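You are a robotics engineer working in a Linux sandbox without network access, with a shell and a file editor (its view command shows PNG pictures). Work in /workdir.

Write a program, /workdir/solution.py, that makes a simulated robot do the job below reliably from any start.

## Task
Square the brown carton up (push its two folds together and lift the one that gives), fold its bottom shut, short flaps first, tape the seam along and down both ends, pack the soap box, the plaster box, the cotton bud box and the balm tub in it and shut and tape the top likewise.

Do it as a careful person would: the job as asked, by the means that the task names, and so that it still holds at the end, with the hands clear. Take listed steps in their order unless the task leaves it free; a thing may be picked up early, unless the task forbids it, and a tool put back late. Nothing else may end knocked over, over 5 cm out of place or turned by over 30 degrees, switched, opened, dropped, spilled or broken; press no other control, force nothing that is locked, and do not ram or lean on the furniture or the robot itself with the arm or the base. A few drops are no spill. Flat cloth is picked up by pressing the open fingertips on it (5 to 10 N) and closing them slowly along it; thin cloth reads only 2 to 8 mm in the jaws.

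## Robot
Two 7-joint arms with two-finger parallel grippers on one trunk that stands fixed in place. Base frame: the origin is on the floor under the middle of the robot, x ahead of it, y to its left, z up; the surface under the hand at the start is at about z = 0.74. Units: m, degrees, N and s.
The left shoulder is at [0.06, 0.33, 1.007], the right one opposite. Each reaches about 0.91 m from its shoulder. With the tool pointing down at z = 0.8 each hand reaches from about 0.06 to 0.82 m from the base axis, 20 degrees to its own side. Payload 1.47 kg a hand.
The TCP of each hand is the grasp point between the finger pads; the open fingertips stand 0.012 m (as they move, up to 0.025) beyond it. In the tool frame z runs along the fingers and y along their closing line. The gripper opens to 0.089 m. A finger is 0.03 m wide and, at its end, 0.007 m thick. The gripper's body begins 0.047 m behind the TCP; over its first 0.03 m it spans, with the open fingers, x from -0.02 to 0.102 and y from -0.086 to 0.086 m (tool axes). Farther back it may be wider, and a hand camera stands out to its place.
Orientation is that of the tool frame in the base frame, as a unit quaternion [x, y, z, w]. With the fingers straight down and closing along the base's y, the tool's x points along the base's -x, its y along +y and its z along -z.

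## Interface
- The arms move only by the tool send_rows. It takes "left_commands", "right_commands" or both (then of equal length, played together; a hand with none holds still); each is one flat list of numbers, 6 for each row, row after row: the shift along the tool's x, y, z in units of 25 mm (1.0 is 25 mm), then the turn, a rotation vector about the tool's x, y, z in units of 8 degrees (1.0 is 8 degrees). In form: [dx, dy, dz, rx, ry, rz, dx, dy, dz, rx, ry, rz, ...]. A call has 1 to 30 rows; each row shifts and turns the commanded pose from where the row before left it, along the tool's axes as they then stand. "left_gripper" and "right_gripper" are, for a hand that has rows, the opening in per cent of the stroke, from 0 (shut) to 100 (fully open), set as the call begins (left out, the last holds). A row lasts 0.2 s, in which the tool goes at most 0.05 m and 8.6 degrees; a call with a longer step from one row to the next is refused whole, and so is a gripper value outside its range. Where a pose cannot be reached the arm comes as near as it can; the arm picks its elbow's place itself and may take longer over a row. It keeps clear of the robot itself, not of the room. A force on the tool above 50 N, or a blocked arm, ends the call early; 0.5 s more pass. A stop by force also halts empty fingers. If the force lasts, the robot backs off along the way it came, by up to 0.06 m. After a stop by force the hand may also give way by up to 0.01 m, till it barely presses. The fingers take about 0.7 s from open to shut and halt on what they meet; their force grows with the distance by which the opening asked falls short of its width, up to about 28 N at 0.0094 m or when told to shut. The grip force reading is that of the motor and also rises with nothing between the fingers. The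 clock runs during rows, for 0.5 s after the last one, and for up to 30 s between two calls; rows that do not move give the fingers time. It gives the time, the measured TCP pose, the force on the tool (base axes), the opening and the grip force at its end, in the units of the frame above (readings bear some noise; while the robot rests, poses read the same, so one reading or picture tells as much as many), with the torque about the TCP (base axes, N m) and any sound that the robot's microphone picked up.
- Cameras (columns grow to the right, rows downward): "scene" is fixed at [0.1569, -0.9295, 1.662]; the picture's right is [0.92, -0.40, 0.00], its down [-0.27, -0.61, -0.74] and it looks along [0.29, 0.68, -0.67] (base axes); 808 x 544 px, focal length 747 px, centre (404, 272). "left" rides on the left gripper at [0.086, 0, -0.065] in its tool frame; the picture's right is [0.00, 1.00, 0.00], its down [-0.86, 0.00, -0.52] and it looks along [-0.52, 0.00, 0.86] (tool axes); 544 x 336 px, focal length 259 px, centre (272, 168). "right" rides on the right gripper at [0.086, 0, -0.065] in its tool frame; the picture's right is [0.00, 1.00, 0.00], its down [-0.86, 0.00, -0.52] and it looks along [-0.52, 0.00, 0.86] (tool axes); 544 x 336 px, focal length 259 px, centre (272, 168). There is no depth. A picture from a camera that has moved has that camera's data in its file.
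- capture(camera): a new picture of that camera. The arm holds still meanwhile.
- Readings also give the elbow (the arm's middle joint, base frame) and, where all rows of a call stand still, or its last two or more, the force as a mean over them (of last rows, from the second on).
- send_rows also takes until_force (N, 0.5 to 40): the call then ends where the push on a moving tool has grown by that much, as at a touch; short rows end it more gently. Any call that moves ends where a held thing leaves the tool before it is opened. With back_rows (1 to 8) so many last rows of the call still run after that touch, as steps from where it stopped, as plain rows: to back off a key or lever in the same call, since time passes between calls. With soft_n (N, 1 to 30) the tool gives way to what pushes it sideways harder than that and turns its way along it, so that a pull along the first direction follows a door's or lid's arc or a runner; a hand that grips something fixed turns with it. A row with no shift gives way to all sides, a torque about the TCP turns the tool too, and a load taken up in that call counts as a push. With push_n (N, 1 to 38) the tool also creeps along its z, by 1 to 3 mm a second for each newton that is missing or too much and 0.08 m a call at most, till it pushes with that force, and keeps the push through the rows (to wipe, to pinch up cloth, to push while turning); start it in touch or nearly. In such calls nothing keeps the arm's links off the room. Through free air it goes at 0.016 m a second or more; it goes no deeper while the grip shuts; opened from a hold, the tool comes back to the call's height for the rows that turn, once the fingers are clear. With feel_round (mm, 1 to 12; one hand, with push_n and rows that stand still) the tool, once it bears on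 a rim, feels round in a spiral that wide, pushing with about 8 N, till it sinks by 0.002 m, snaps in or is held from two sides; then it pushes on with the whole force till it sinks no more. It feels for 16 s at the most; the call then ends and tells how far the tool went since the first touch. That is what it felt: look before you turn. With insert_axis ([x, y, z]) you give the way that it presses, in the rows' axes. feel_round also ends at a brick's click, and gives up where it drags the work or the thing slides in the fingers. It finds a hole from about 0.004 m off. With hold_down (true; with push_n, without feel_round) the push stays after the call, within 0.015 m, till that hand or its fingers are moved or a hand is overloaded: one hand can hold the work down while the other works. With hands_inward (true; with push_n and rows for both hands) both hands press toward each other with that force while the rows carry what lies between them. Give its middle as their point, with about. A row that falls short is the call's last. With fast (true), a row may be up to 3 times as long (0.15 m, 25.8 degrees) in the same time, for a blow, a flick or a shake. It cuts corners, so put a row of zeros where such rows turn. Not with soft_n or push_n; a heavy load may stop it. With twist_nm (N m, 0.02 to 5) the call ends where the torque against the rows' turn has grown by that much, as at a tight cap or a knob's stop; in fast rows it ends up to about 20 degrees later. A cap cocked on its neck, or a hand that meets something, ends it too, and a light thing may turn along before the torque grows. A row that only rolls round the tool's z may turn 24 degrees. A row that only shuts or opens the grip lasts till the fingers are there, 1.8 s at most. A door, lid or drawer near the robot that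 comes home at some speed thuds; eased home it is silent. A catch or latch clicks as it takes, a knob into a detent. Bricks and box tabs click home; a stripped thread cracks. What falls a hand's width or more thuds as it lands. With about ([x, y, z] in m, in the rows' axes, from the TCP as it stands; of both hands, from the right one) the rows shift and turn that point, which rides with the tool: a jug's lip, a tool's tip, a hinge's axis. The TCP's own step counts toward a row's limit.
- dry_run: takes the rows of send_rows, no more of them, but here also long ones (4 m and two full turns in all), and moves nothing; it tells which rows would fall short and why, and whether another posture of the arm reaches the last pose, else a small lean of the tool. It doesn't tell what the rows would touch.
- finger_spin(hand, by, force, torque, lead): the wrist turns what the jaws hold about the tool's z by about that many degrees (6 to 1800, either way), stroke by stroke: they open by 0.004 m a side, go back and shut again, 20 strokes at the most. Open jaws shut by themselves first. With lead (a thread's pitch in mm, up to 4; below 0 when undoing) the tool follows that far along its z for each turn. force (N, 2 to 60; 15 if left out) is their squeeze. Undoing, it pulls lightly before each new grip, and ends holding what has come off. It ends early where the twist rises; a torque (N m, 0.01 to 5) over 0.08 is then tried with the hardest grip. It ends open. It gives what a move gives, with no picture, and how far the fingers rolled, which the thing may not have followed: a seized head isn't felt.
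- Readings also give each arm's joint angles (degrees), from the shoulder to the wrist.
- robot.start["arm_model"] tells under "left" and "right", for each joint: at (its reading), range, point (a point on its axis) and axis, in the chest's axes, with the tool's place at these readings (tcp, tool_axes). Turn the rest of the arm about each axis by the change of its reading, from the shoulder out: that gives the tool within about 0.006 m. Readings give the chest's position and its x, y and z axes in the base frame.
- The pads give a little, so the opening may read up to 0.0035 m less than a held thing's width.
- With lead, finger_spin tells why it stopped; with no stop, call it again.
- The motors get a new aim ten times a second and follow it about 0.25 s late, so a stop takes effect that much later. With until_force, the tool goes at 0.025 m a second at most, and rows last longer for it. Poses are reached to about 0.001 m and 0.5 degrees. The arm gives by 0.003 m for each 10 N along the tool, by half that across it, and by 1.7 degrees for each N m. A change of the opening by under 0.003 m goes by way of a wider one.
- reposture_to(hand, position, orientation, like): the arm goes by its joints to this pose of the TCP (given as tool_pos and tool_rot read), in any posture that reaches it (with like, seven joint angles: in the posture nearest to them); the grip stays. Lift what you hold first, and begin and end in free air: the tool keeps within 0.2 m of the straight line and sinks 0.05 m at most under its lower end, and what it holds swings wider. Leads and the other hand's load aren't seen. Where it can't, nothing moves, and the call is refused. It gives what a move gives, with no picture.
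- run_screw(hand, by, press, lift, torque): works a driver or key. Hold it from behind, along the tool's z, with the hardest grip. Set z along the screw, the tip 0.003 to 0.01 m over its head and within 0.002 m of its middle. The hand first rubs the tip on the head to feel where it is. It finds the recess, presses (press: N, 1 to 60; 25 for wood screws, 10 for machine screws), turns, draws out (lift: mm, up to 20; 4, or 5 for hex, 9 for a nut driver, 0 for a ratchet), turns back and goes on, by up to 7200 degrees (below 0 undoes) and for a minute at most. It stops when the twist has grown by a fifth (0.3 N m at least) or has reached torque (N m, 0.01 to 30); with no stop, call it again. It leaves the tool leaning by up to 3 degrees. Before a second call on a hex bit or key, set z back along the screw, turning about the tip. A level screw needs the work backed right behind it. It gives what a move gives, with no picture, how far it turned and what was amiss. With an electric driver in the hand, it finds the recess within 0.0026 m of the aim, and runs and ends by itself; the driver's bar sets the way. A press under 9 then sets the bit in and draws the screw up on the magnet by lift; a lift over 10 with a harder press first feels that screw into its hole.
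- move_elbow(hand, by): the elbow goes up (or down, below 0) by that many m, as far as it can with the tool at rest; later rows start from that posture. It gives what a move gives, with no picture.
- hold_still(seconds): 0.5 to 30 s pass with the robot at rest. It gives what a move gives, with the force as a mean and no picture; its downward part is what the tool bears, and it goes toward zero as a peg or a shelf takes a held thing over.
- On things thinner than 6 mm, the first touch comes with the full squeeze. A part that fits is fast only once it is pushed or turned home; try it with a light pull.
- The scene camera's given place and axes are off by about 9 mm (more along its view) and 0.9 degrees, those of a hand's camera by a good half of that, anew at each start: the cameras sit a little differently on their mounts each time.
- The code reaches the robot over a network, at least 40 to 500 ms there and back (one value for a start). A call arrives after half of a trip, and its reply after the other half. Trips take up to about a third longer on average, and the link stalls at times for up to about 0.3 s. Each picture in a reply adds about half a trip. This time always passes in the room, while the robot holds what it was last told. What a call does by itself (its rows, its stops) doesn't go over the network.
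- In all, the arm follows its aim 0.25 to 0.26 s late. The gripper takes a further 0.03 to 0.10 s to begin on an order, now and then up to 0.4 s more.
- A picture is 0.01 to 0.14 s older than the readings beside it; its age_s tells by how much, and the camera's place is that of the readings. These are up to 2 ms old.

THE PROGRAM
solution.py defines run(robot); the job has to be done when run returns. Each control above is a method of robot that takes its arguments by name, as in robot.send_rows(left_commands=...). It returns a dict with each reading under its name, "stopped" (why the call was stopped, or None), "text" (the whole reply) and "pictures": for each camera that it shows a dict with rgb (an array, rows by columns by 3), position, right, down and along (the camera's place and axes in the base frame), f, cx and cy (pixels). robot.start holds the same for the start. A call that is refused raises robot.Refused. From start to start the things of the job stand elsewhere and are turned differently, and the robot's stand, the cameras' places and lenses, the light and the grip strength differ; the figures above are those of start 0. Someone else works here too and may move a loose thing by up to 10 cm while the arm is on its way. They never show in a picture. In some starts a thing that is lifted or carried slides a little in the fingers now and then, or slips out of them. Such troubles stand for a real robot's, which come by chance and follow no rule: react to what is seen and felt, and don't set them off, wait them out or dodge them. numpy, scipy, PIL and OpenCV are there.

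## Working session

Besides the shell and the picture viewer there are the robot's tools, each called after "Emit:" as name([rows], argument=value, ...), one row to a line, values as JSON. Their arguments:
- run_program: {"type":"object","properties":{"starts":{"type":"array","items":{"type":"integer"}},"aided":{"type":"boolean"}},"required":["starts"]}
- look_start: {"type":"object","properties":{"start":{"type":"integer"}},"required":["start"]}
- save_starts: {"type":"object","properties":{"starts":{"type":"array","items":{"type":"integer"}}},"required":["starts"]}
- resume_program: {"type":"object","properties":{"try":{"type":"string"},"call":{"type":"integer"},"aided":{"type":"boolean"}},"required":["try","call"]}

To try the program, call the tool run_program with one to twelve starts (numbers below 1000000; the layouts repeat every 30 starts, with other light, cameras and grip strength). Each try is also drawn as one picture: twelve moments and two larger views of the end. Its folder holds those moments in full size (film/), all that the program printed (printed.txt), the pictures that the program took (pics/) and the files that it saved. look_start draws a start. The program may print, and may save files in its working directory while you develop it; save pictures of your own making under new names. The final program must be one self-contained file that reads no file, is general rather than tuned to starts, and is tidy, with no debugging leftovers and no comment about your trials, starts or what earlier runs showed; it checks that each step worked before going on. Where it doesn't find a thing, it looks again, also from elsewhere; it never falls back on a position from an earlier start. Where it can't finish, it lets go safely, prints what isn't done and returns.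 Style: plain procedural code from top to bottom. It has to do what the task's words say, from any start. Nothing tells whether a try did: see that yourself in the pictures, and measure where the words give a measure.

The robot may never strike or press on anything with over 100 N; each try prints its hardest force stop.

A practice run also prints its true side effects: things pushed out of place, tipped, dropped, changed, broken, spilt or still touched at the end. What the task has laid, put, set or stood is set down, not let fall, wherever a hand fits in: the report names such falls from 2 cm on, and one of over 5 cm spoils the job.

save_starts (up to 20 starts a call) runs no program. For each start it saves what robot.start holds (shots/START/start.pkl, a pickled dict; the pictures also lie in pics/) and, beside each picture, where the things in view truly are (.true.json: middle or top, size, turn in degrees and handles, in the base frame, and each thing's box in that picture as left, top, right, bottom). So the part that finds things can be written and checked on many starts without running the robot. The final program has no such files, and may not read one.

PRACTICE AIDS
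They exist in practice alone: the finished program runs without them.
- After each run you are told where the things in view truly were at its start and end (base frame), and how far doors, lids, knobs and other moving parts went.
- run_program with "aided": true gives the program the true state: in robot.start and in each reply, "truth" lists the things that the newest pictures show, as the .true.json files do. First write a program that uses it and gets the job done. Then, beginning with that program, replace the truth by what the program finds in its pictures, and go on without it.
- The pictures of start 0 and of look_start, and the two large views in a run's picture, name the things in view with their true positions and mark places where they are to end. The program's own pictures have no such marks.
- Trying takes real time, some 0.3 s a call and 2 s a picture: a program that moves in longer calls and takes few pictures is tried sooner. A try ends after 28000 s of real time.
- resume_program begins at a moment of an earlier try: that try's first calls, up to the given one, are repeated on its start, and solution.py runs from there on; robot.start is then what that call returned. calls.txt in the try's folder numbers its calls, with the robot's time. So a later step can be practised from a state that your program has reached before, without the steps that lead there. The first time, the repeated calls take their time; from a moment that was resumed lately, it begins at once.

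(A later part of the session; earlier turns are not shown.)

View /workdir/tmp/m0.png

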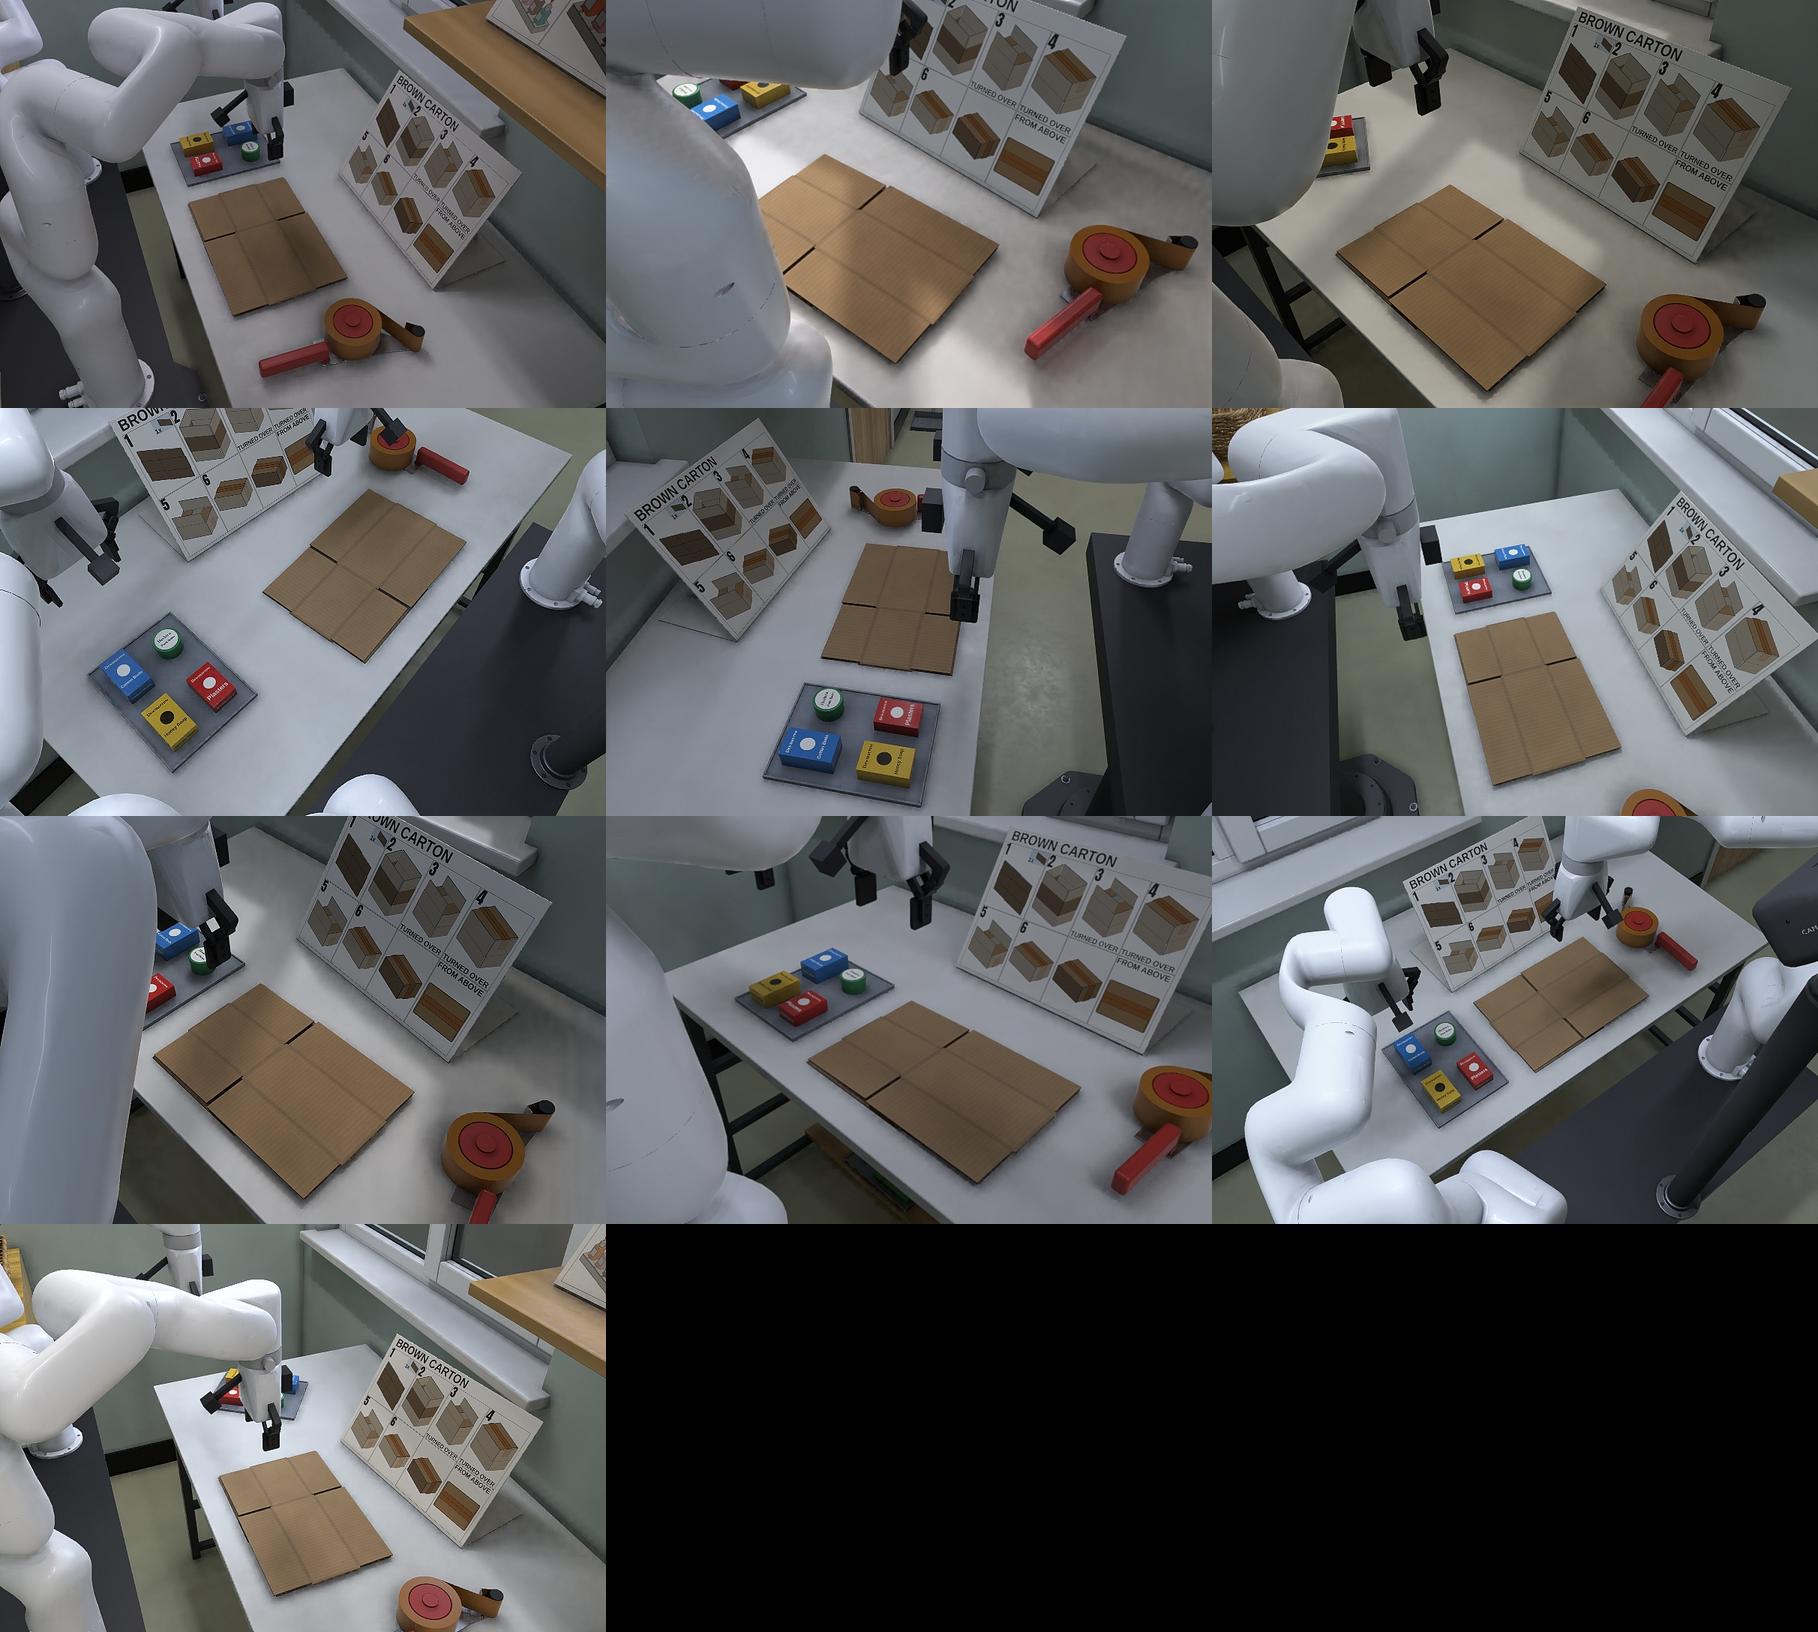

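```bash
cd /workdir; mkdir -p dev; cat > dev/lib0.py <<'E'
import numpy as np, cv2, time, pickle
from scipy.spatial.transform import Rotation as Rot
np.set_printoptions(precision=4, suppress=True, linewidth=160)
A=np.array
S={}
def init(robot):
    S['robot']=robot; S['last']=robot.start
    for h in ('left','right'): S[h]=meas(h)
def meas(h):
    r=S['last']; return A(r[h+'_tool_pos'],float), Rot.from_quat(r[h+'_tool_rot']).as_matrix()
def RZ(d): return Rot.from_euler('z',d,degrees=True).as_matrix()
def RY(d): return Rot.from_euler('y',d,degrees=True).as_matrix()
def RX(d): return Rot.from_euler('x',d,degrees=True).as_matrix()
DOWN=np.diag([-1.,1,-1])
def steps(a,b,v,w):
    rv=Rot.from_matrix(a[1].T@b[1]).as_rotvec()
    return int(max(1,np.ceil(np.linalg.norm(b[0]-a[0])/v),np.ceil(np.degrees(np.linalg.norm(rv))/w)))
def interp(a,b,n):
    rv=Rot.from_matrix(a[1].T@b[1]).as_rotvec()
    return [(a[0]+(b[0]-a[0])*k/n,a[1]@Rot.from_rotvec(rv*k/n).as_matrix()) for k in range(1,n+1)]
def rows(a,path):
    out=[]
    for b in path:
        out+=list(a[1].T@(b[0]-a[0])/0.025)+list(np.degrees(Rot.from_matrix(a[1].T@b[1]).as_rotvec())/8); a=b
    return [float(x) for x in out]
def show(tag=''):
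    r=S['last']
    print(tag,'t=%.1f'%r['time_s'],'stop=',r['stopped'])
    for h in ('left','right'):
        p,R=meas(h)
        print('   ',h,p,'err',(p-S[h][0])*1000,np.degrees(Rot.from_matrix(R@S[h][1].T).as_rotvec()).round(1),'F',r[h+'_contact_force'],'M',r[h+'_moment'],'w',r[h+'_width'],r[h+'_gripper_force'])
def play(left=None,right=None,lg=None,rg=None,**kw):
    n=len(left or right)
    for i in range(0,n,30):
        a=dict(kw)
        for h,p,g in (('left',left,lg),('right',right,rg)):
            if p:
                a[h+'_commands']=rows(S[h],p[i:i+30]); S[h]=p[i:i+30][-1]
                if g is not None: a[h+'_gripper']=float(g)
        S['last']=S['robot'].send_rows(**a)
        if S['last']['stopped']:
            for h,p in (('left',left),('right',right)):
                if p: S[h]=meas(h)
            break
    return S['last']
def go(left=None,right=None,v=0.04,w=8,n=1,**kw):
    tg={}
    for h,t in (('left',left),('right',right)):
        if t is not None:
            tg[h]=(A(t[0],float),t[1] if t[1] is not None else S[h][1]); n=max(n,steps(S[h],tg[h],v,w))
    return play(**{h:interp(S[h],t,n) for h,t in tg.items()},**kw)
def truth(pat=''):
    for t in S['last'].get('truth',[]):
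        if pat in t['name']: print('      ',{k:v for k,v in t.items() if k not in('box','handles','moves','shut_open')})
E
cat > dev/e1.py <<'E'
def run(robot):
    init(robot)
    print(dir(robot))
    t=time.time()
    r=go(right=([0.45,-0.42,0.95],DOWN)); show(); print(time.time()-t); print(r['text']); print(r.keys(), r['pictures'].keys()); truth()
    S['last']=robot.capture(camera='right'); truth('gun'); print(S['last']['text'])
    r=go(right=([0.52,-0.42,0.87],DOWN@RY(25))); show()
    S['last']=robot.capture(camera='right'); truth('gun')
    r=go(right=([0.50,-0.42,0.87],DOWN)); show()
    S['last']=robot.capture(camera='right'); truth('gun')
E
cat dev/lib0.py dev/e1.py > solution.py
```

```text
(no output)
```

Emit:
run_program(starts=[0], aided=true)

```text
start 0: the program ran to its end; ended at 7 s after 6 calls; force stops 0; side effects: none; picture: runs/003_start0/film.png
truly, at the start (base frame, m): brown carton middle [0.421, -0.005, 0.742], turned -90.0 degrees; soap box middle [0.374, 0.305, 0.761], turned -90.0 degrees; brown carton inside top [0.376, -0.005, 0.818], turned -90.0 degrees; plaster box middle [0.374, 0.215, 0.759], turned -90.0 degrees; cotton bud box middle [0.496, 0.305, 0.763], turned -90.0 degrees; balm tub middle [0.496, 0.215, 0.762], turned -90.0 degrees; brown carton left wall middle [0.421, 0.03, 0.748], turned to 2.0 degrees (shut 90.0, open 0.0); brown carton left top flap middle [0.506, 0.03, 0.748], turned to 0.0 degrees (shut 90.0, open 0.0); brown carton front top flap middle [0.51, -0.005, 0.742], turned to 0.0 degrees (shut 90.0, open 0.0); brown carton back wall middle [0.421, -0.155, 0.751], turned to 178.0 degrees (shut 90.0, open 0.0); brown carton back top flap middle [0.51, -0.155, 0.751],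 turned to 0.0 degrees (shut 90.0, open 0.0); brown carton left bottom flap middle [0.336, 0.03, 0.748], turned to 0.0 degrees (shut 90.0, open 0.0); brown carton front bottom flap middle [0.332, -0.005, 0.742], turned to 0.0 degrees (shut 90.0, open 0.0); brown carton right wall middle [0.421, -0.19, 0.744], turned to 2.0 degrees (shut 90.0, open 0.0); brown carton right top flap middle [0.506, -0.19, 0.744], turned to -0.0 degrees (shut 90.0, open 0.0); brown carton back bottom flap middle [0.332, -0.155, 0.751], turned to 0.0 degrees (shut 90.0, open 0.0)
truly, at the end (base frame, m): brown carton middle [0.421, -0.005, 0.742], turned -90.0 degrees; soap box middle [0.374, 0.305, 0.761], turned -90.0 degrees; plaster box middle [0.374, 0.215, 0.759], turned -90.0 degrees; cotton bud box middle [0.496, 0.305, 0.763], turned -90.0 degrees; balm tub middle [0.496, 0.215, 0.762], turned -90.0 degrees; red tape gun middle [0.455, -0.399, 0.769], turned -4.0 degrees; brown carton right top flap middle [0.506, -0.19, 0.744], turned to -0.0 degrees (shut 90.0, open 0.0); brown carton right wall middle [0.421, -0.19, 0.744], turned to 2.0 degrees (shut 90.0, open 0.0); brown carton back top flap middle [0.51, -0.155, 0.751], turned to 0.0 degrees (shut 90.0, open 0.0); brown carton back wall middle [0.421, -0.155, 0.751], turned to 178.0 degrees (shut 90.0, open 0.0); goods board middle [0.436, 0.26, 0.744], turned -90.0 degrees; brown carton right bottom flap middle [0.336, -0.19, 0.744], turned to -0.0 degrees (shut 90.0, open 0.0); brown carton back bottom flap middle [0.332, -0.155, 0.751], turned to 0.0 degrees (shut 90.0, open 0.0); leaflet middle [0.785, -0.142, 0.873], turned -88.0 degrees; brown carton left wall middle [0.421, 0.03, 0.748], turned to 2.0 degrees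 (shut 90.0, open 0.0); brown carton left top flap middle [0.506, 0.03, 0.748], turned to 0.0 degrees (shut 90.0, open 0.0)
truly, parts that move: brown carton left wall turns from 90 (shut) to 0 (open) degrees: 2 at the start, 2 to 2 on the way, 2 at the end; brown carton left top flap turns from 90 (shut) to 0 (open) degrees: 0 at the start, 0 to 0 on the way, 0 at the end; brown carton front top flap turns from 90 (shut) to 0 (open) degrees: 0 at the start, 0 to 0 on the way, 0 at the end; brown carton back wall turns from 90 (shut) to 0 (open) degrees: 178 at the start, 178 to 178 on the way, 178 at the end; brown carton back top flap turns from 90 (shut) to 0 (open) degrees: 0 at the start, 0 to 0 on the way, 0 at the end; brown carton left bottom flap turns from 90 (shut) to 0 (open) degrees: 0 at the start, 0 to 0 on the way, 0 at the end; brown carton front bottom flap turns from 90 (shut) to 0 (open) degrees: 0 at the start, 0 to 0 on the way, 0 at the end; brown carton right wall turns from 90 (shut) to 0 (open) degrees: 2 at the start, 2 to 2 on the way, 2 at the end
, 'foot_top_z': [0.746, 0.779]}
       {'name': 'red tape gun', 'centre': [0.455, -0.399, 0.769], 'size': [0.307, 0.125, 0.058], 'yaw': -4.0, 'tilt': 0, 'foot_top_z': [0.74, 0.798]}
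       {'name': 'goods board', 'centre': [0.436, 0.26, 0.744], 'size': [0.19, 0.25, 0.009], 'yaw': -90.0, 'tilt': 0, 'foot_top_z': [0.74, 0.749]}
       {'name': 'brown carton right wall', 'centre': [0.421, -0.19, 0.744], 'axis': [-1.0, 0.0, 0.0], 'pivot': [0.421, -0.115, 0.743], 'now': 2.0}
       {'name': 'brown carton right top flap', 'centre': [0.506, -0.19, 0.744], 'axis': [0.0, -1.0, 0.03], 'pivot': [0.468, -0.19, 0.744], 'now': -0.0}
       {'name': 'brown carton right bottom flap', 'centre': [0.336, -0.19, 0.744], 'axis': [0.0, 1.0, -0.03], 'pivot': [0.374, -0.19, 0.744], 'now': -0.0}
       {'name': 'brown carton back wall', 'centre': [0.421, -0.155, 0.751], 'axis': [-1.0, 0.0, 0.0], 'pivot': [0.421, -0.265, 0.749], 'now': 178.0}
       {'name': 'brown carton back top flap', 'centre': [0.51, -0.155, 0.751], 'axis': [0.0, 1.0, 0.0], 'pivot': [0.472, -0.155, 0.751], 'now': 0.0}
       {'name': 'brown carton back bottom flap', 'centre': [0.332, -0.155, 0.751], 'axis': [0.0, -1.0, 0.0], 'pivot': [0.37, -0.155, 0.751], 'now': 0.0}
       {'name': 'brown carton left wall', 'centre': [0.421, 0.03, 0.748], 'axis': [-1.0, 0.0, 0.0], 'pivot': [0.421, -0.045, 0.749], 'now': 2.0}
       {'name': 'brown carton left top flap', 'centre': [0.506, 0.03, 0.748], 'axis': [0.0, 1.0, -0.03], 'pivot': [0.468, 0.03, 0.748], 'now': 0.0}
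       {'name': 'red tape gun', 'centre': [0.455, -0.399, 0.769], 'size': [0.307, 0.125, 0.058], 'yaw': -4.0, 'tilt': 0, 'foot_top_z': [0.74, 0.798]}
taken
 t=5.6 stop= None
    left [0.4588 0.3341 1.0394] err [0. 0. 0.] [0. 0. 0.] F [0.2, 0.3, 0.0] M [0.02, -0.01, 0.01] w 0.0889 0.0
    right [ 0.5182 -0.4192  0.8711] err [-1.8  0.8  1.1] [-0.1  0.2 -0.1] F [-0.7, 0.6, -0.9] M [0.0, -0.01, 0.03] w 0.0887 0.1
       {'name': 'red tape gun', 'centre': [0.455, -0.399, 0.769], 'size': [0.307, 0.125, 0.058], 'yaw': -4.0, 'tilt': 0, 'foot_top_z': [0.74, 0.798]}
 t=7.1 stop= None
    left [0.4587 0.334  1.0394] err [-0.1 -0.1  0. ] [0. 0. 0.] F [-0.7, -0.5, 0.2] M [-0.02, 0.01, 0.01] w 0.0889 0.0
    right [ 0.4994 -0.4222  0.87  ] err [-0.6 -2.2  0. ] [ 0. -0.  0.] F [0.4, -1.0, -0.2] M [0.05, 0.0, 0.01] w 0.0887 0.0
       {'name': 'red tape gun', 'centre': [0.455, -0.399, 0.769], 'size': [0.307, 0.125, 0.058], 'yaw': -4.0, 'tilt': 0, 'foot_top_z': [0.74, 0.798]}
```

```bash
cd /workdir; ls -R runs/003_start0 | head -50; cat runs/003_start0/calls.txt | cut -c1-300; head -c 3000 runs/003_start0/printed.txt
```

```text
runs/003_start0:
calls.txt
film
film.png
pics
printed.txt
solution.py

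runs/003_start0/film:
00_0s.png
01_0s.png
02_0s.png
03_6s.png
04_6s.png
05_6s.png
06_6s.png
07_6s.png
08_6s.png
09_7s.png
10_7s.png
11_7s.png

runs/003_start0/pics:
000_left.json
000_left.png
000_right.json
000_right.png
000_scene.json
000_scene.png
002_right.json
002_right.png
005_right.json
005_right.png
007_right.json
007_right.png
1 3.3 s send_rows
2 3.4 s capture
3 5.6 s send_rows
4 5.6 s capture
5 7.1 s send_rows
6 7.2 s capture
['Refused', '__class__', '__delattr__', '__dict__', '__dir__', '__doc__', '__eq__', '__firstlineno__', '__format__', '__ge__', '__getattr__', '__getattribute__', '__getstate__', '__gt__', '__hash__', '__init__', '__init_subclass__', '__le__', '__lt__', '__module__', '__ne__', '__new__', '__reduce__', '__reduce_ex__', '__repr__', '__setattr__', '__sizeof__', '__static_attributes__', '__str__', '__subclasshook__', '__weakref__', '_answer', '_n', 'start']
 t=3.3 stop= None
    left [0.4587 0.3342 1.0394] err [-0.1  0.1  0. ] [0. 0. 0.] F [1.3, -0.5, -1.1] M [0.03, -0.02, 0.0] w 0.0889 0.0
    right [ 0.45   -0.4188  0.9469] err [ 0.   1.2 -3.1] [0. 0. 0.] F [1.2, 0.3, 0.2] M [-0.01, -0.01, 0.01] w 0.0887 0.1
1.2562932968139648
time_s: 3.3
left_tool_pos: [0.4587, 0.3342, 1.0394]
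left_tool_rot: [0.0, 1.0, 0.0, 0.0]
left_contact_force: [1.3, -0.5, -1.1]
left_moment: [0.03, -0.02, 0.0]
left_width: 0.0889
left_gripper_force: 0.0
left_joint angles: [65.7, -29.9, -53.4, 120.0, -23.9, 79.9, -159.2]
left_elbow: [0.0491, 0.4558, 1.276]
right_tool_pos: [0.45, -0.4188, 0.9469]
right_tool_rot: [0.0, 1.0, 0.0, 0.0]
right_contact_force: [1.2, 0.3, 0.2]
right_moment: [-0.01, -0.01, 0.01]
right_width: 0.0887
right_gripper_force: 0.1
right_joint angles: [49.0, -22.8, -56.7, 132.3, -21.4, 62.4, -175.3]
right_elbow: [0.0342, -0.4247, 1.2871]
right joints allow a turn about the tool's z of: [360.0, -30.0]
chest position: [0.0, -0.0001, 1.0069]
chest axes: [[1.0, 0.0, 0.0], [0.0, 1.0, 0.0], [0.0, 0.0, 1.0]]
dict_keys(['stopped', 'text', 'time_s', 'left_tool_pos', 'left_tool_rot', 'left_contact_force', 'left_moment', 'left_width', 'left_gripper_force', 'left_joint angles', 'left_elbow', 'right_tool_pos', 'right_tool_rot', 'right_contact_force', 'right_moment', 'right_width', 'right_gripper_force', 'right_joint angles', 'right_elbow', "right joints allow a turn about the tool's z of", 'chest position', 'chest axes', 'truth', 'pictures']) dict_keys([])
       {'name': 'brown carton', 'centre': [0.421, -0.005, 0.742], 'size': [0.22, 0.101, 0.004], 'yaw': -90.0, 'tilt': 0, 'foot_top_z': [0.74, 0.743]}
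       {'name': 'soap box', 'centre': [0.374, 0.305, 0.761], 'size': [0.052, 0.082, 0.03], 'yaw': -90.0, 'tilt': 0, 'foot_top_z': [0.746, 0.776]}
       {'name': 'brown carton inside', 'top': [0.376, -0.005, 0.818], 'size': [0.208, 0.138], 'yaw': -90.0}
       {'name': 'plaster box', 'centre': [0.374, 0.215, 0.759], 'size': [0.05, 0.075, 0.026], 'yaw': -90.0, 'tilt': 0, 'foot_top_z': [0.746, 0.772]}
       {'name': 'cotton bud box', 'centre': [0.496, 0.305, 0.763], 'size': [0.05, 0.085, 0.034], 'yaw': -90.0, 'tilt': 0, 'foot_top_z': [0.746, 0.78]}
       {'name': 'balm tub', 'centre': [0.496, 0.215, 0.762], 'size': [0.052, 0.052, 0.033], 'yaw': -90.0, 'tilt': 0, 'foot_top_z': [0.746, 0.779]}
       {'name': 'red tape gun', 'centre': [0.455, -0.399, 0.769], 'size': [0.307, 0.125, 0.058], 'yaw': -4.0, 'tilt': 0, 'foot_top_z': [0.74, 0.798]}
       {'name': 'goods board', 'centre':
```

View /workdir/runs/003_start0/film.png

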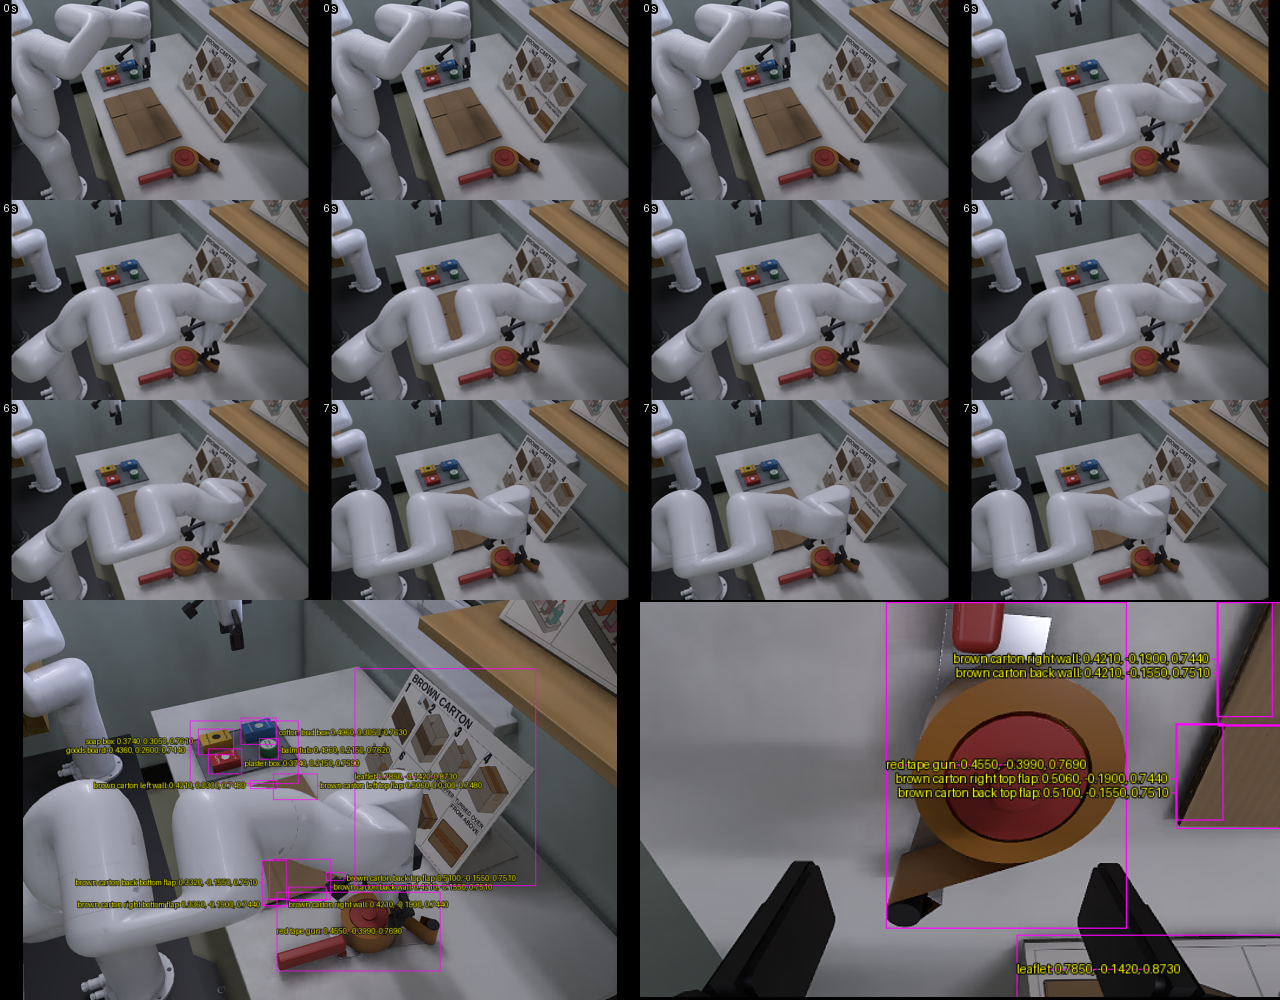

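```bash
cd /workdir; cat > dev/mont.py <<'E'
import sys
from PIL import Image, ImageDraw
# usage: mont.py out cols scale files...
out,cols,sc=sys.argv[1],int(sys.argv[2]),float(sys.argv[3]); fs=sys.argv[4:]
ims=[Image.open(f).convert('RGB') for f in fs]
w=int(544*sc); h=int(366*sc)
M=Image.new('RGB',(w*cols,h*((len(ims)+cols-1)//cols)))
for i,(f,im) in enumerate(zip(fs,ims)):
    k=min(w/im.width,h/im.height); im=im.resize((int(im.width*k),int(im.height*k)),Image.LANCZOS)
    ImageDraw.Draw(im).text((3,3),f.split('/')[-1],fill=(255,255,0))
    M.paste(im,((i%cols)*w,(i//cols)*h))
M.save(out)
E
python3 dev/mont.py tmp/a.png 2 1.6 runs/003_start0/pics/00{2,5,7}_right.png
```

```text
(no output)
```

View /workdir/tmp/a.png

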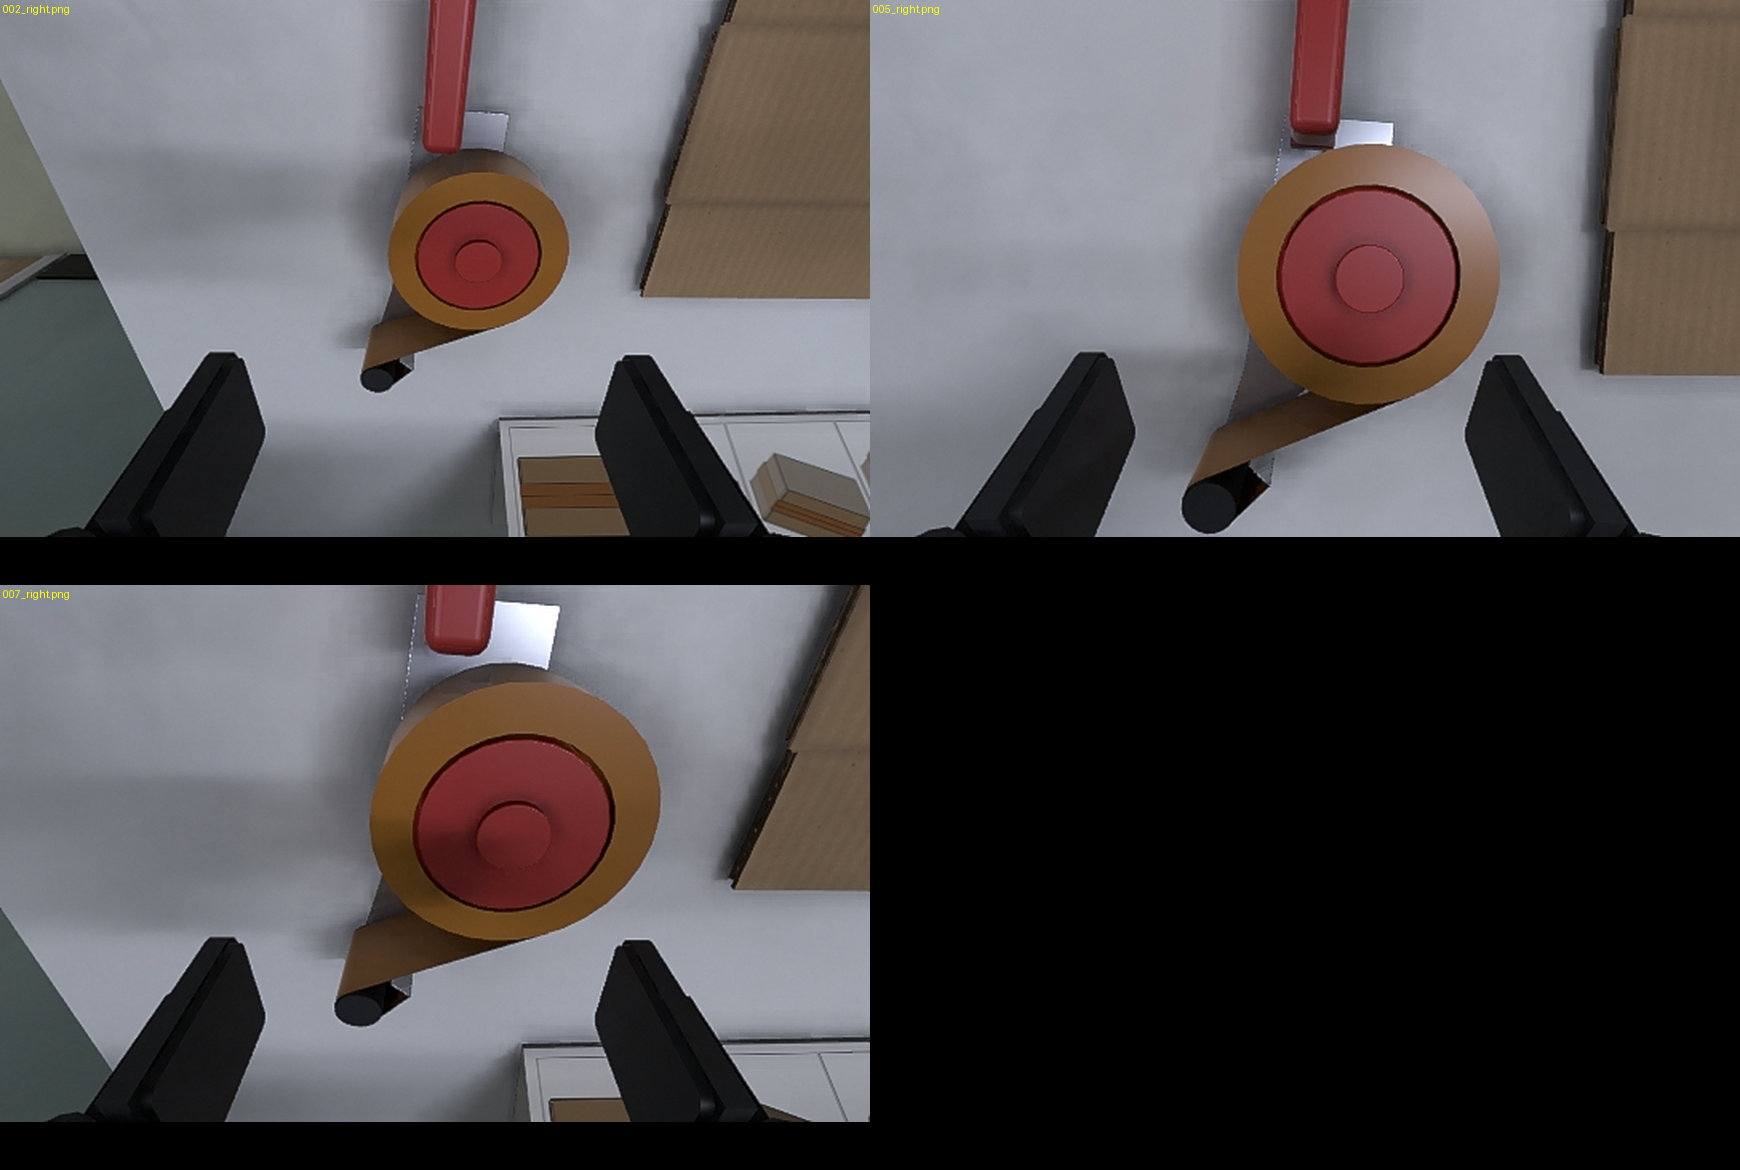

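```bash
cd /workdir; cat >> dev/lib0.py <<'E'
CAM_P=A([0.086,0,-0.065]); CAM_R=A([[0,1,0],[-0.8565,0,-0.5163],[-0.5163,0,0.8565]]).T
def campose(target,direction,dist,right):
    a=A(direction,float); a/=np.linalg.norm(a); r=A(right,float); r-=a*(r@a); r/=np.linalg.norm(r); d=np.cross(a,r)
    Rc=np.c_[r,d,a]; R=Rc@CAM_R.T; u,_,vt=np.linalg.svd(R); R=u@vt
    return A(target)-a*dist-R@CAM_P,R
def snap(c):
    S['last']=S['robot'].capture(camera=c); return S['last']['pictures'][c]
import builtins
LOG=open('log.txt','w')
def print(*a,**k):
    builtins.print(*a,file=LOG,**k); LOG.flush()
E
cat > dev/cam.py <<'E'
import json,numpy as np
from PIL import Image
def load(f):
    d=json.load(open(f.replace('.png','.json'))); d={k:np.array(v) if isinstance(v,list) else v for k,v in d.items()}
    d['rgb']=np.array(Image.open(f).convert('RGB')); return d
def ray(p,u,v): return p['along']+p['right']*(u-p['cx'])/p['f']+p['down']*(v-p['cy'])/p['f']
def onz(p,u,v,z):
    r=ray(p,u,v); return p['position']+r*(z-p['position'][2])/r[2]
def proj(p,X):
    d=np.asarray(X)-p['position']; z=d@p['along']; return np.stack([p['cx']+p['f']*(d@p['right'])/z,p['cy']+p['f']*(d@p['down'])/z],-1)
def tri(obs):
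    M=np.zeros((3,3));b=np.zeros(3)
    for p,u,v in obs:
        r=ray(p,u,v); r/=np.linalg.norm(r); P=np.eye(3)-np.outer(r,r); M+=P; b+=P@p['position']
    return np.linalg.solve(M,b)
E
python3 - <<'E'
import sys; sys.path.insert(0,'dev')
from cam import *
p=load('runs/003_start0/pics/005_right.png')
print(onz(p,(1208-870)/1.6,507/1.6,0.792))
E
cat > dev/e1.py <<'E'
def run(robot):
    init(robot)
    N=A([0.598,-0.452,0.785])
    go(right=([0.5,-0.42,0.95],DOWN))
    for d,dist,r in (([0,0,-1],0.13,[0,1,0]),([0.3,0,-1],0.115,[0,1,0]),([0.1,-0.5,-1],0.125,[0,1,0]),([0.1,0.5,-1],0.125,[0,1,0]),([0.2,-0.9,-1],0.125,[-1,0.3,0]),([-0.3,-0.7,-1],0.135,[-1,0,0]),([-0.2,-1.4,-1],0.135,[-1,0,0])):
        t=campose(N,d,dist,r); print(t[0])
        go(right=(S['right'][0]+[0,0,0.05],None))
        go(right=(t[0]+[0,0,0.05],t[1])); go(right=t); show(); snap('right')
E
cat dev/lib0.py dev/e1.py > solution.py
```

```text
[ 0.59365394 -0.4636708   0.792     ]
```

Emit:
run_program(starts=[0])

```text
start 0: the program ran to its end; ended at 27 s after 29 calls; force stops 0; side effects: none; picture: runs/004_start0/film.png
truly, at the start (base frame, m): brown carton middle [0.421, -0.005, 0.742], turned -90.0 degrees; soap box middle [0.374, 0.305, 0.761], turned -90.0 degrees; brown carton inside top [0.376, -0.005, 0.818], turned -90.0 degrees; plaster box middle [0.374, 0.215, 0.759], turned -90.0 degrees; cotton bud box middle [0.496, 0.305, 0.763], turned -90.0 degrees; balm tub middle [0.496, 0.215, 0.762], turned -90.0 degrees; brown carton left wall middle [0.421, 0.03, 0.748], turned to 2.0 degrees (shut 90.0, open 0.0); brown carton left top flap middle [0.506, 0.03, 0.748], turned to 0.0 degrees (shut 90.0, open 0.0); brown carton front top flap middle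 [0.51, -0.005, 0.742], turned to 0.0 degrees (shut 90.0, open 0.0); brown carton back wall middle [0.421, -0.155, 0.751], turned to 178.0 degrees (shut 90.0, open 0.0); brown carton back top flap middle [0.51, -0.155, 0.751], turned to 0.0 degrees (shut 90.0, open 0.0); brown carton left bottom flap middle [0.336, 0.03, 0.748], turned to 0.0 degrees (shut 90.0, open 0.0); brown carton front bottom flap middle [0.332, -0.005, 0.742], turned to 0.0 degrees (shut 90.0, open 0.0); brown carton right wall middle [0.421, -0.19, 0.744], turned to 2.0 degrees (shut 90.0, open 0.0); brown carton right top flap middle [0.506, -0.19, 0.744], turned to -0.0 degrees (shut 90.0, open 0.0); brown carton back bottom flap middle [0.332, -0.155, 0.751], turned to 0.0 degrees (shut 90.0, open 0.0)
truly, at the end (base frame, m): brown carton middle [0.421, -0.005, 0.742], turned -90.0 degrees; soap box middle [0.374, 0.305, 0.761], turned -90.0 degrees; brown carton inside top [0.376, -0.005, 0.818], turned -90.0 degrees; plaster box middle [0.374, 0.215, 0.759], turned -90.0 degrees; cotton bud box middle [0.496, 0.305, 0.763], turned -90.0 degrees; balm tub middle [0.496, 0.215, 0.762], turned -90.0 degrees; red tape gun middle [0.455, -0.399, 0.769], turned -4.0 degrees; goods board middle [0.436, 0.26, 0.744], turned -90.0 degrees; brown carton right top flap middle [0.506, -0.19, 0.744], turned to -0.0 degrees (shut 90.0, open 0.0); brown carton right wall middle [0.421, -0.19, 0.744], turned to 2.0 degrees (shut 90.0, open 0.0); brown carton back top flap middle [0.51, -0.155, 0.751], turned to 0.0 degrees (shut 90.0, open 0.0); brown carton back wall middle [0.421, -0.155, 0.751], turned to 178.0 degrees (shut 90.0, open 0.0); brown carton right bottom flap middle [0.336, -0.19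, 0.744], turned to -0.0 degrees (shut 90.0, open 0.0); leaflet middle [0.785, -0.142, 0.873], turned -88.0 degrees; brown carton left wall middle [0.421, 0.03, 0.748], turned to 2.0 degrees (shut 90.0, open 0.0); brown carton left top flap middle [0.506, 0.03, 0.748], turned to 0.0 degrees (shut 90.0, open 0.0)
truly, parts that move: brown carton left wall turns from 90 (shut) to 0 (open) degrees: 2 at the start, 2 to 2 on the way, 2 at the end; brown carton left top flap turns from 90 (shut) to 0 (open) degrees: 0 at the start, 0 to 0 on the way, 0 at the end; brown carton front top flap turns from 90 (shut) to 0 (open) degrees: 0 at the start, 0 to 0 on the way, 0 at the end; brown carton back wall turns from 90 (shut) to 0 (open) degrees: 178 at the start, 178 to 178 on the way, 178 at the end; brown carton back top flap turns from 90 (shut) to 0 (open) degrees: 0 at the start, 0 to 0 on the way, 0 at the end; brown carton left bottom flap turns from 90 (shut) to 0 (open) degrees: 0 at the start, 0 to 0 on the way, 0 at the end; brown carton front bottom flap turns from 90 (shut) to 0 (open) degrees: 0 at the start, 0 to 0 on the way, 0 at the end; brown carton right wall turns from 90 (shut) to 0 (open) degrees: 2 at the start, 2 to 2 on the way, 2 at the end
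```

```bash
cd /workdir; ls runs/004_start0 runs/004_start0/pics | grep -v json; grep right runs/004_start0/log.txt | cut -c1-100; python3 dev/mont.py tmp/a.png 3 1.15 $(ls runs/004_start0/pics/*_right.png | tail -7)
```

```text
runs/004_start0:
calls.txt
film
film.png
log.txt
pics
printed.txt
solution.py

runs/004_start0/pics:
000_left.png
000_right.png
000_scene.png
006_right.png
010_right.png
015_right.png
020_right.png
024_right.png
029_right.png
033_right.png
    right [ 0.6279 -0.4496  0.8222] err [-10.1963   2.4      7.2664] [-0.1 -2.1 -0.1] F [0.2, 0.3, 0
    right [ 0.624  -0.4494  0.8194] err [-8.1142  2.6     8.5746] [-0.  -2.  -0.1] F [-0.3, -0.1, 0.
    right [ 0.6279 -0.4379  0.82  ] err [-7.7761  2.9937  8.7976] [-0.  -2.2 -0.1] F [-0.4, -0.2, 0.
    right [ 0.6244 -0.4657  0.825 ] err [-11.2761  -2.5937  13.7976] [-7.4 -2.  -1.8] F [-0.1, -1.1,
    right [ 0.6251 -0.4538  0.8715] err [ 21.7895 -48.221   93.3035] [ 60.4 -14.8 -76. ] F [0.0, 0.1
    right [ 0.5898 -0.4798  0.9008] err [-16.5375 -80.1024 111.0021] [ 42.6 -26.5 -83.3] F [0.4, -0.
    right [ 0.5601 -0.4828  0.9237] err [-41.9338 -82.342  151.1588] [ 51.8 -30.8 -83.5] F [-0.4, -0
```

View /workdir/tmp/a.png

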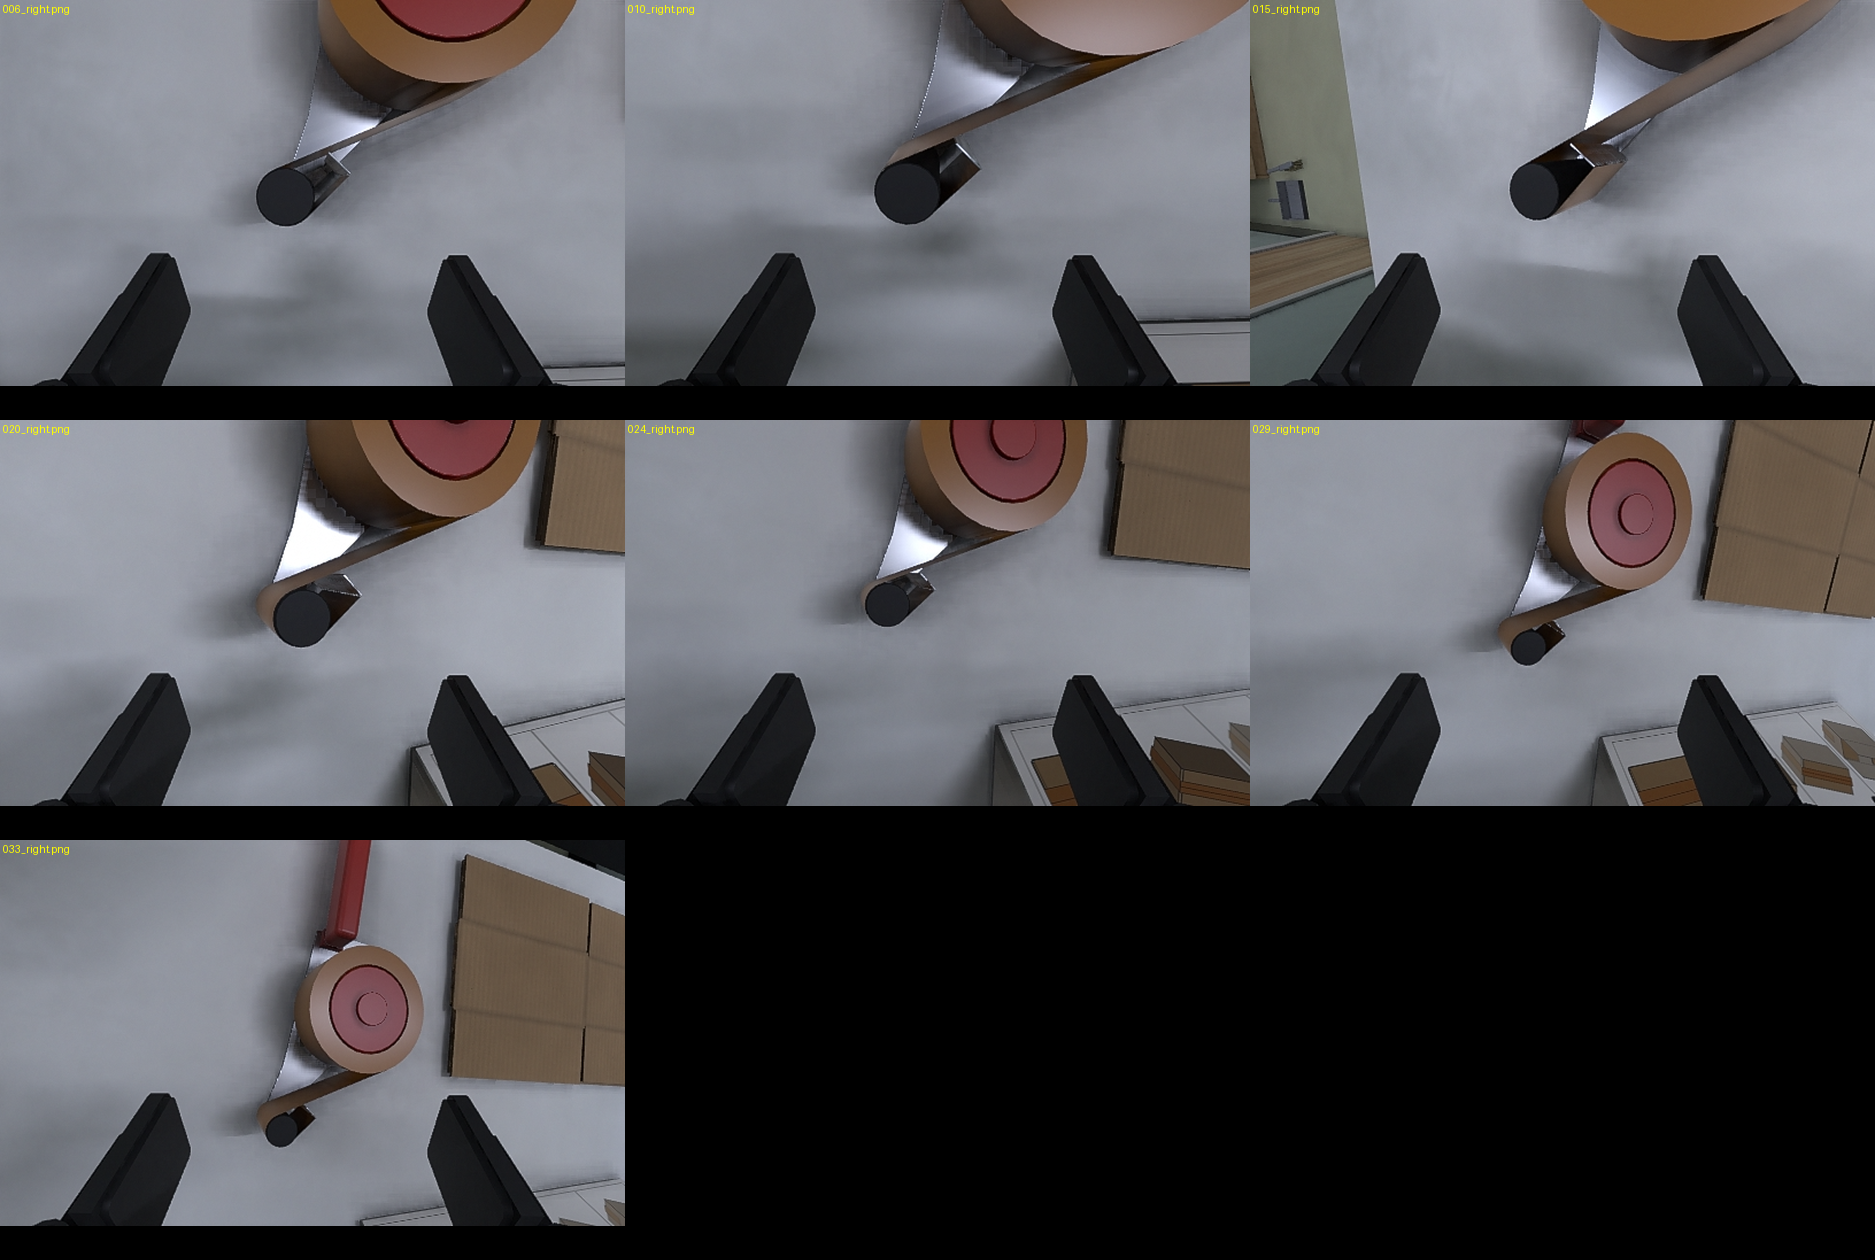

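```bash
cd /workdir; cat > dev/e1.py <<'E'
def run(robot):
    init(robot)
    def pr(tag):
        r=S['last']; p,R=meas('right'); print(tag,'t=%.2f'%r['time_s'],p,((p-S['right'][0])*1000).round(1),np.degrees(Rot.from_matrix(R@S['right'][1].T).as_rotvec()).round(2),r['right_contact_force'],r['right_joint angles'],r['stopped'])
    go(right=([0.45,-0.25,0.95],DOWN)); pr('move')
    S['last']=robot.hold_still(seconds=1); pr('hold')
    go(right=([0.45,-0.25,0.95],DOWN)); pr('zero row')
    go(right=([0.45,-0.25,0.95],DOWN)); pr('zero row')
    go(right=([0.45,-0.05,0.95],DOWN)); pr('move')
    go(right=([0.45,-0.05,0.95],DOWN)); pr('zero row')
    go(right=([0.45,-0.05,0.95],DOWN)); pr('zero row')
    for k in range(4):
        go(right=([0.45+0.02*(k+1),-0.05,0.95],DOWN),v=0.005); pr('slow')
    go(right=([0.45,-0.05,0.95],DOWN),v=0.01); pr('slow')
    # table touch with shut fingers
    go(right=([0.60,-0.02,0.80],DOWN),rg=0); pr('down')
    go(right=([0.60,-0.02,0.74],DOWN),v=0.004,until_force=3); pr('touch'); print(S['last']['text'])
    S['last']=robot.hold_still(seconds=1); pr('hold')
    go(right=(S['right'][0],DOWN),n=3); pr('zero rows')
    for k in range(4):
        go(right=(S['right'][0]-[0,0,0.002],DOWN),n=2); pr('press')
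    go(right=(S['right'][0],DOWN),n=3); pr('zero rows')
    go(right=(S['right'][0],DOWN),n=3); pr('zero rows')
    go(left=(S['left'][0]+[0,0,0.01],DOWN),n=3); pr('left moves')
    go(right=(S['right'][0]+[0,0,0.03],DOWN),n=3); pr('up')
    for g in (100,70,40,15):
        go(right=(S['right'][0],DOWN),n=5,rg=g); print(S['last']['right_width'])
        go(right=([0.60,-0.02,0.74],DOWN),v=0.004,until_force=3); pr('touch %d'%g)
        go(right=(S['right'][0]+[0,0,0.02],DOWN),n=3)
    print(robot.dry_run(right_commands=[0,0,-4,0,0,10, 0,0,0,0,0,10,0,0,0,0,0,-60])['text'])
    print(robot.dry_run(right_commands=[-20,0,-4,0,0,0]))
E
cat dev/lib0.py dev/e1.py > solution.py
```

```text
(no output)
```

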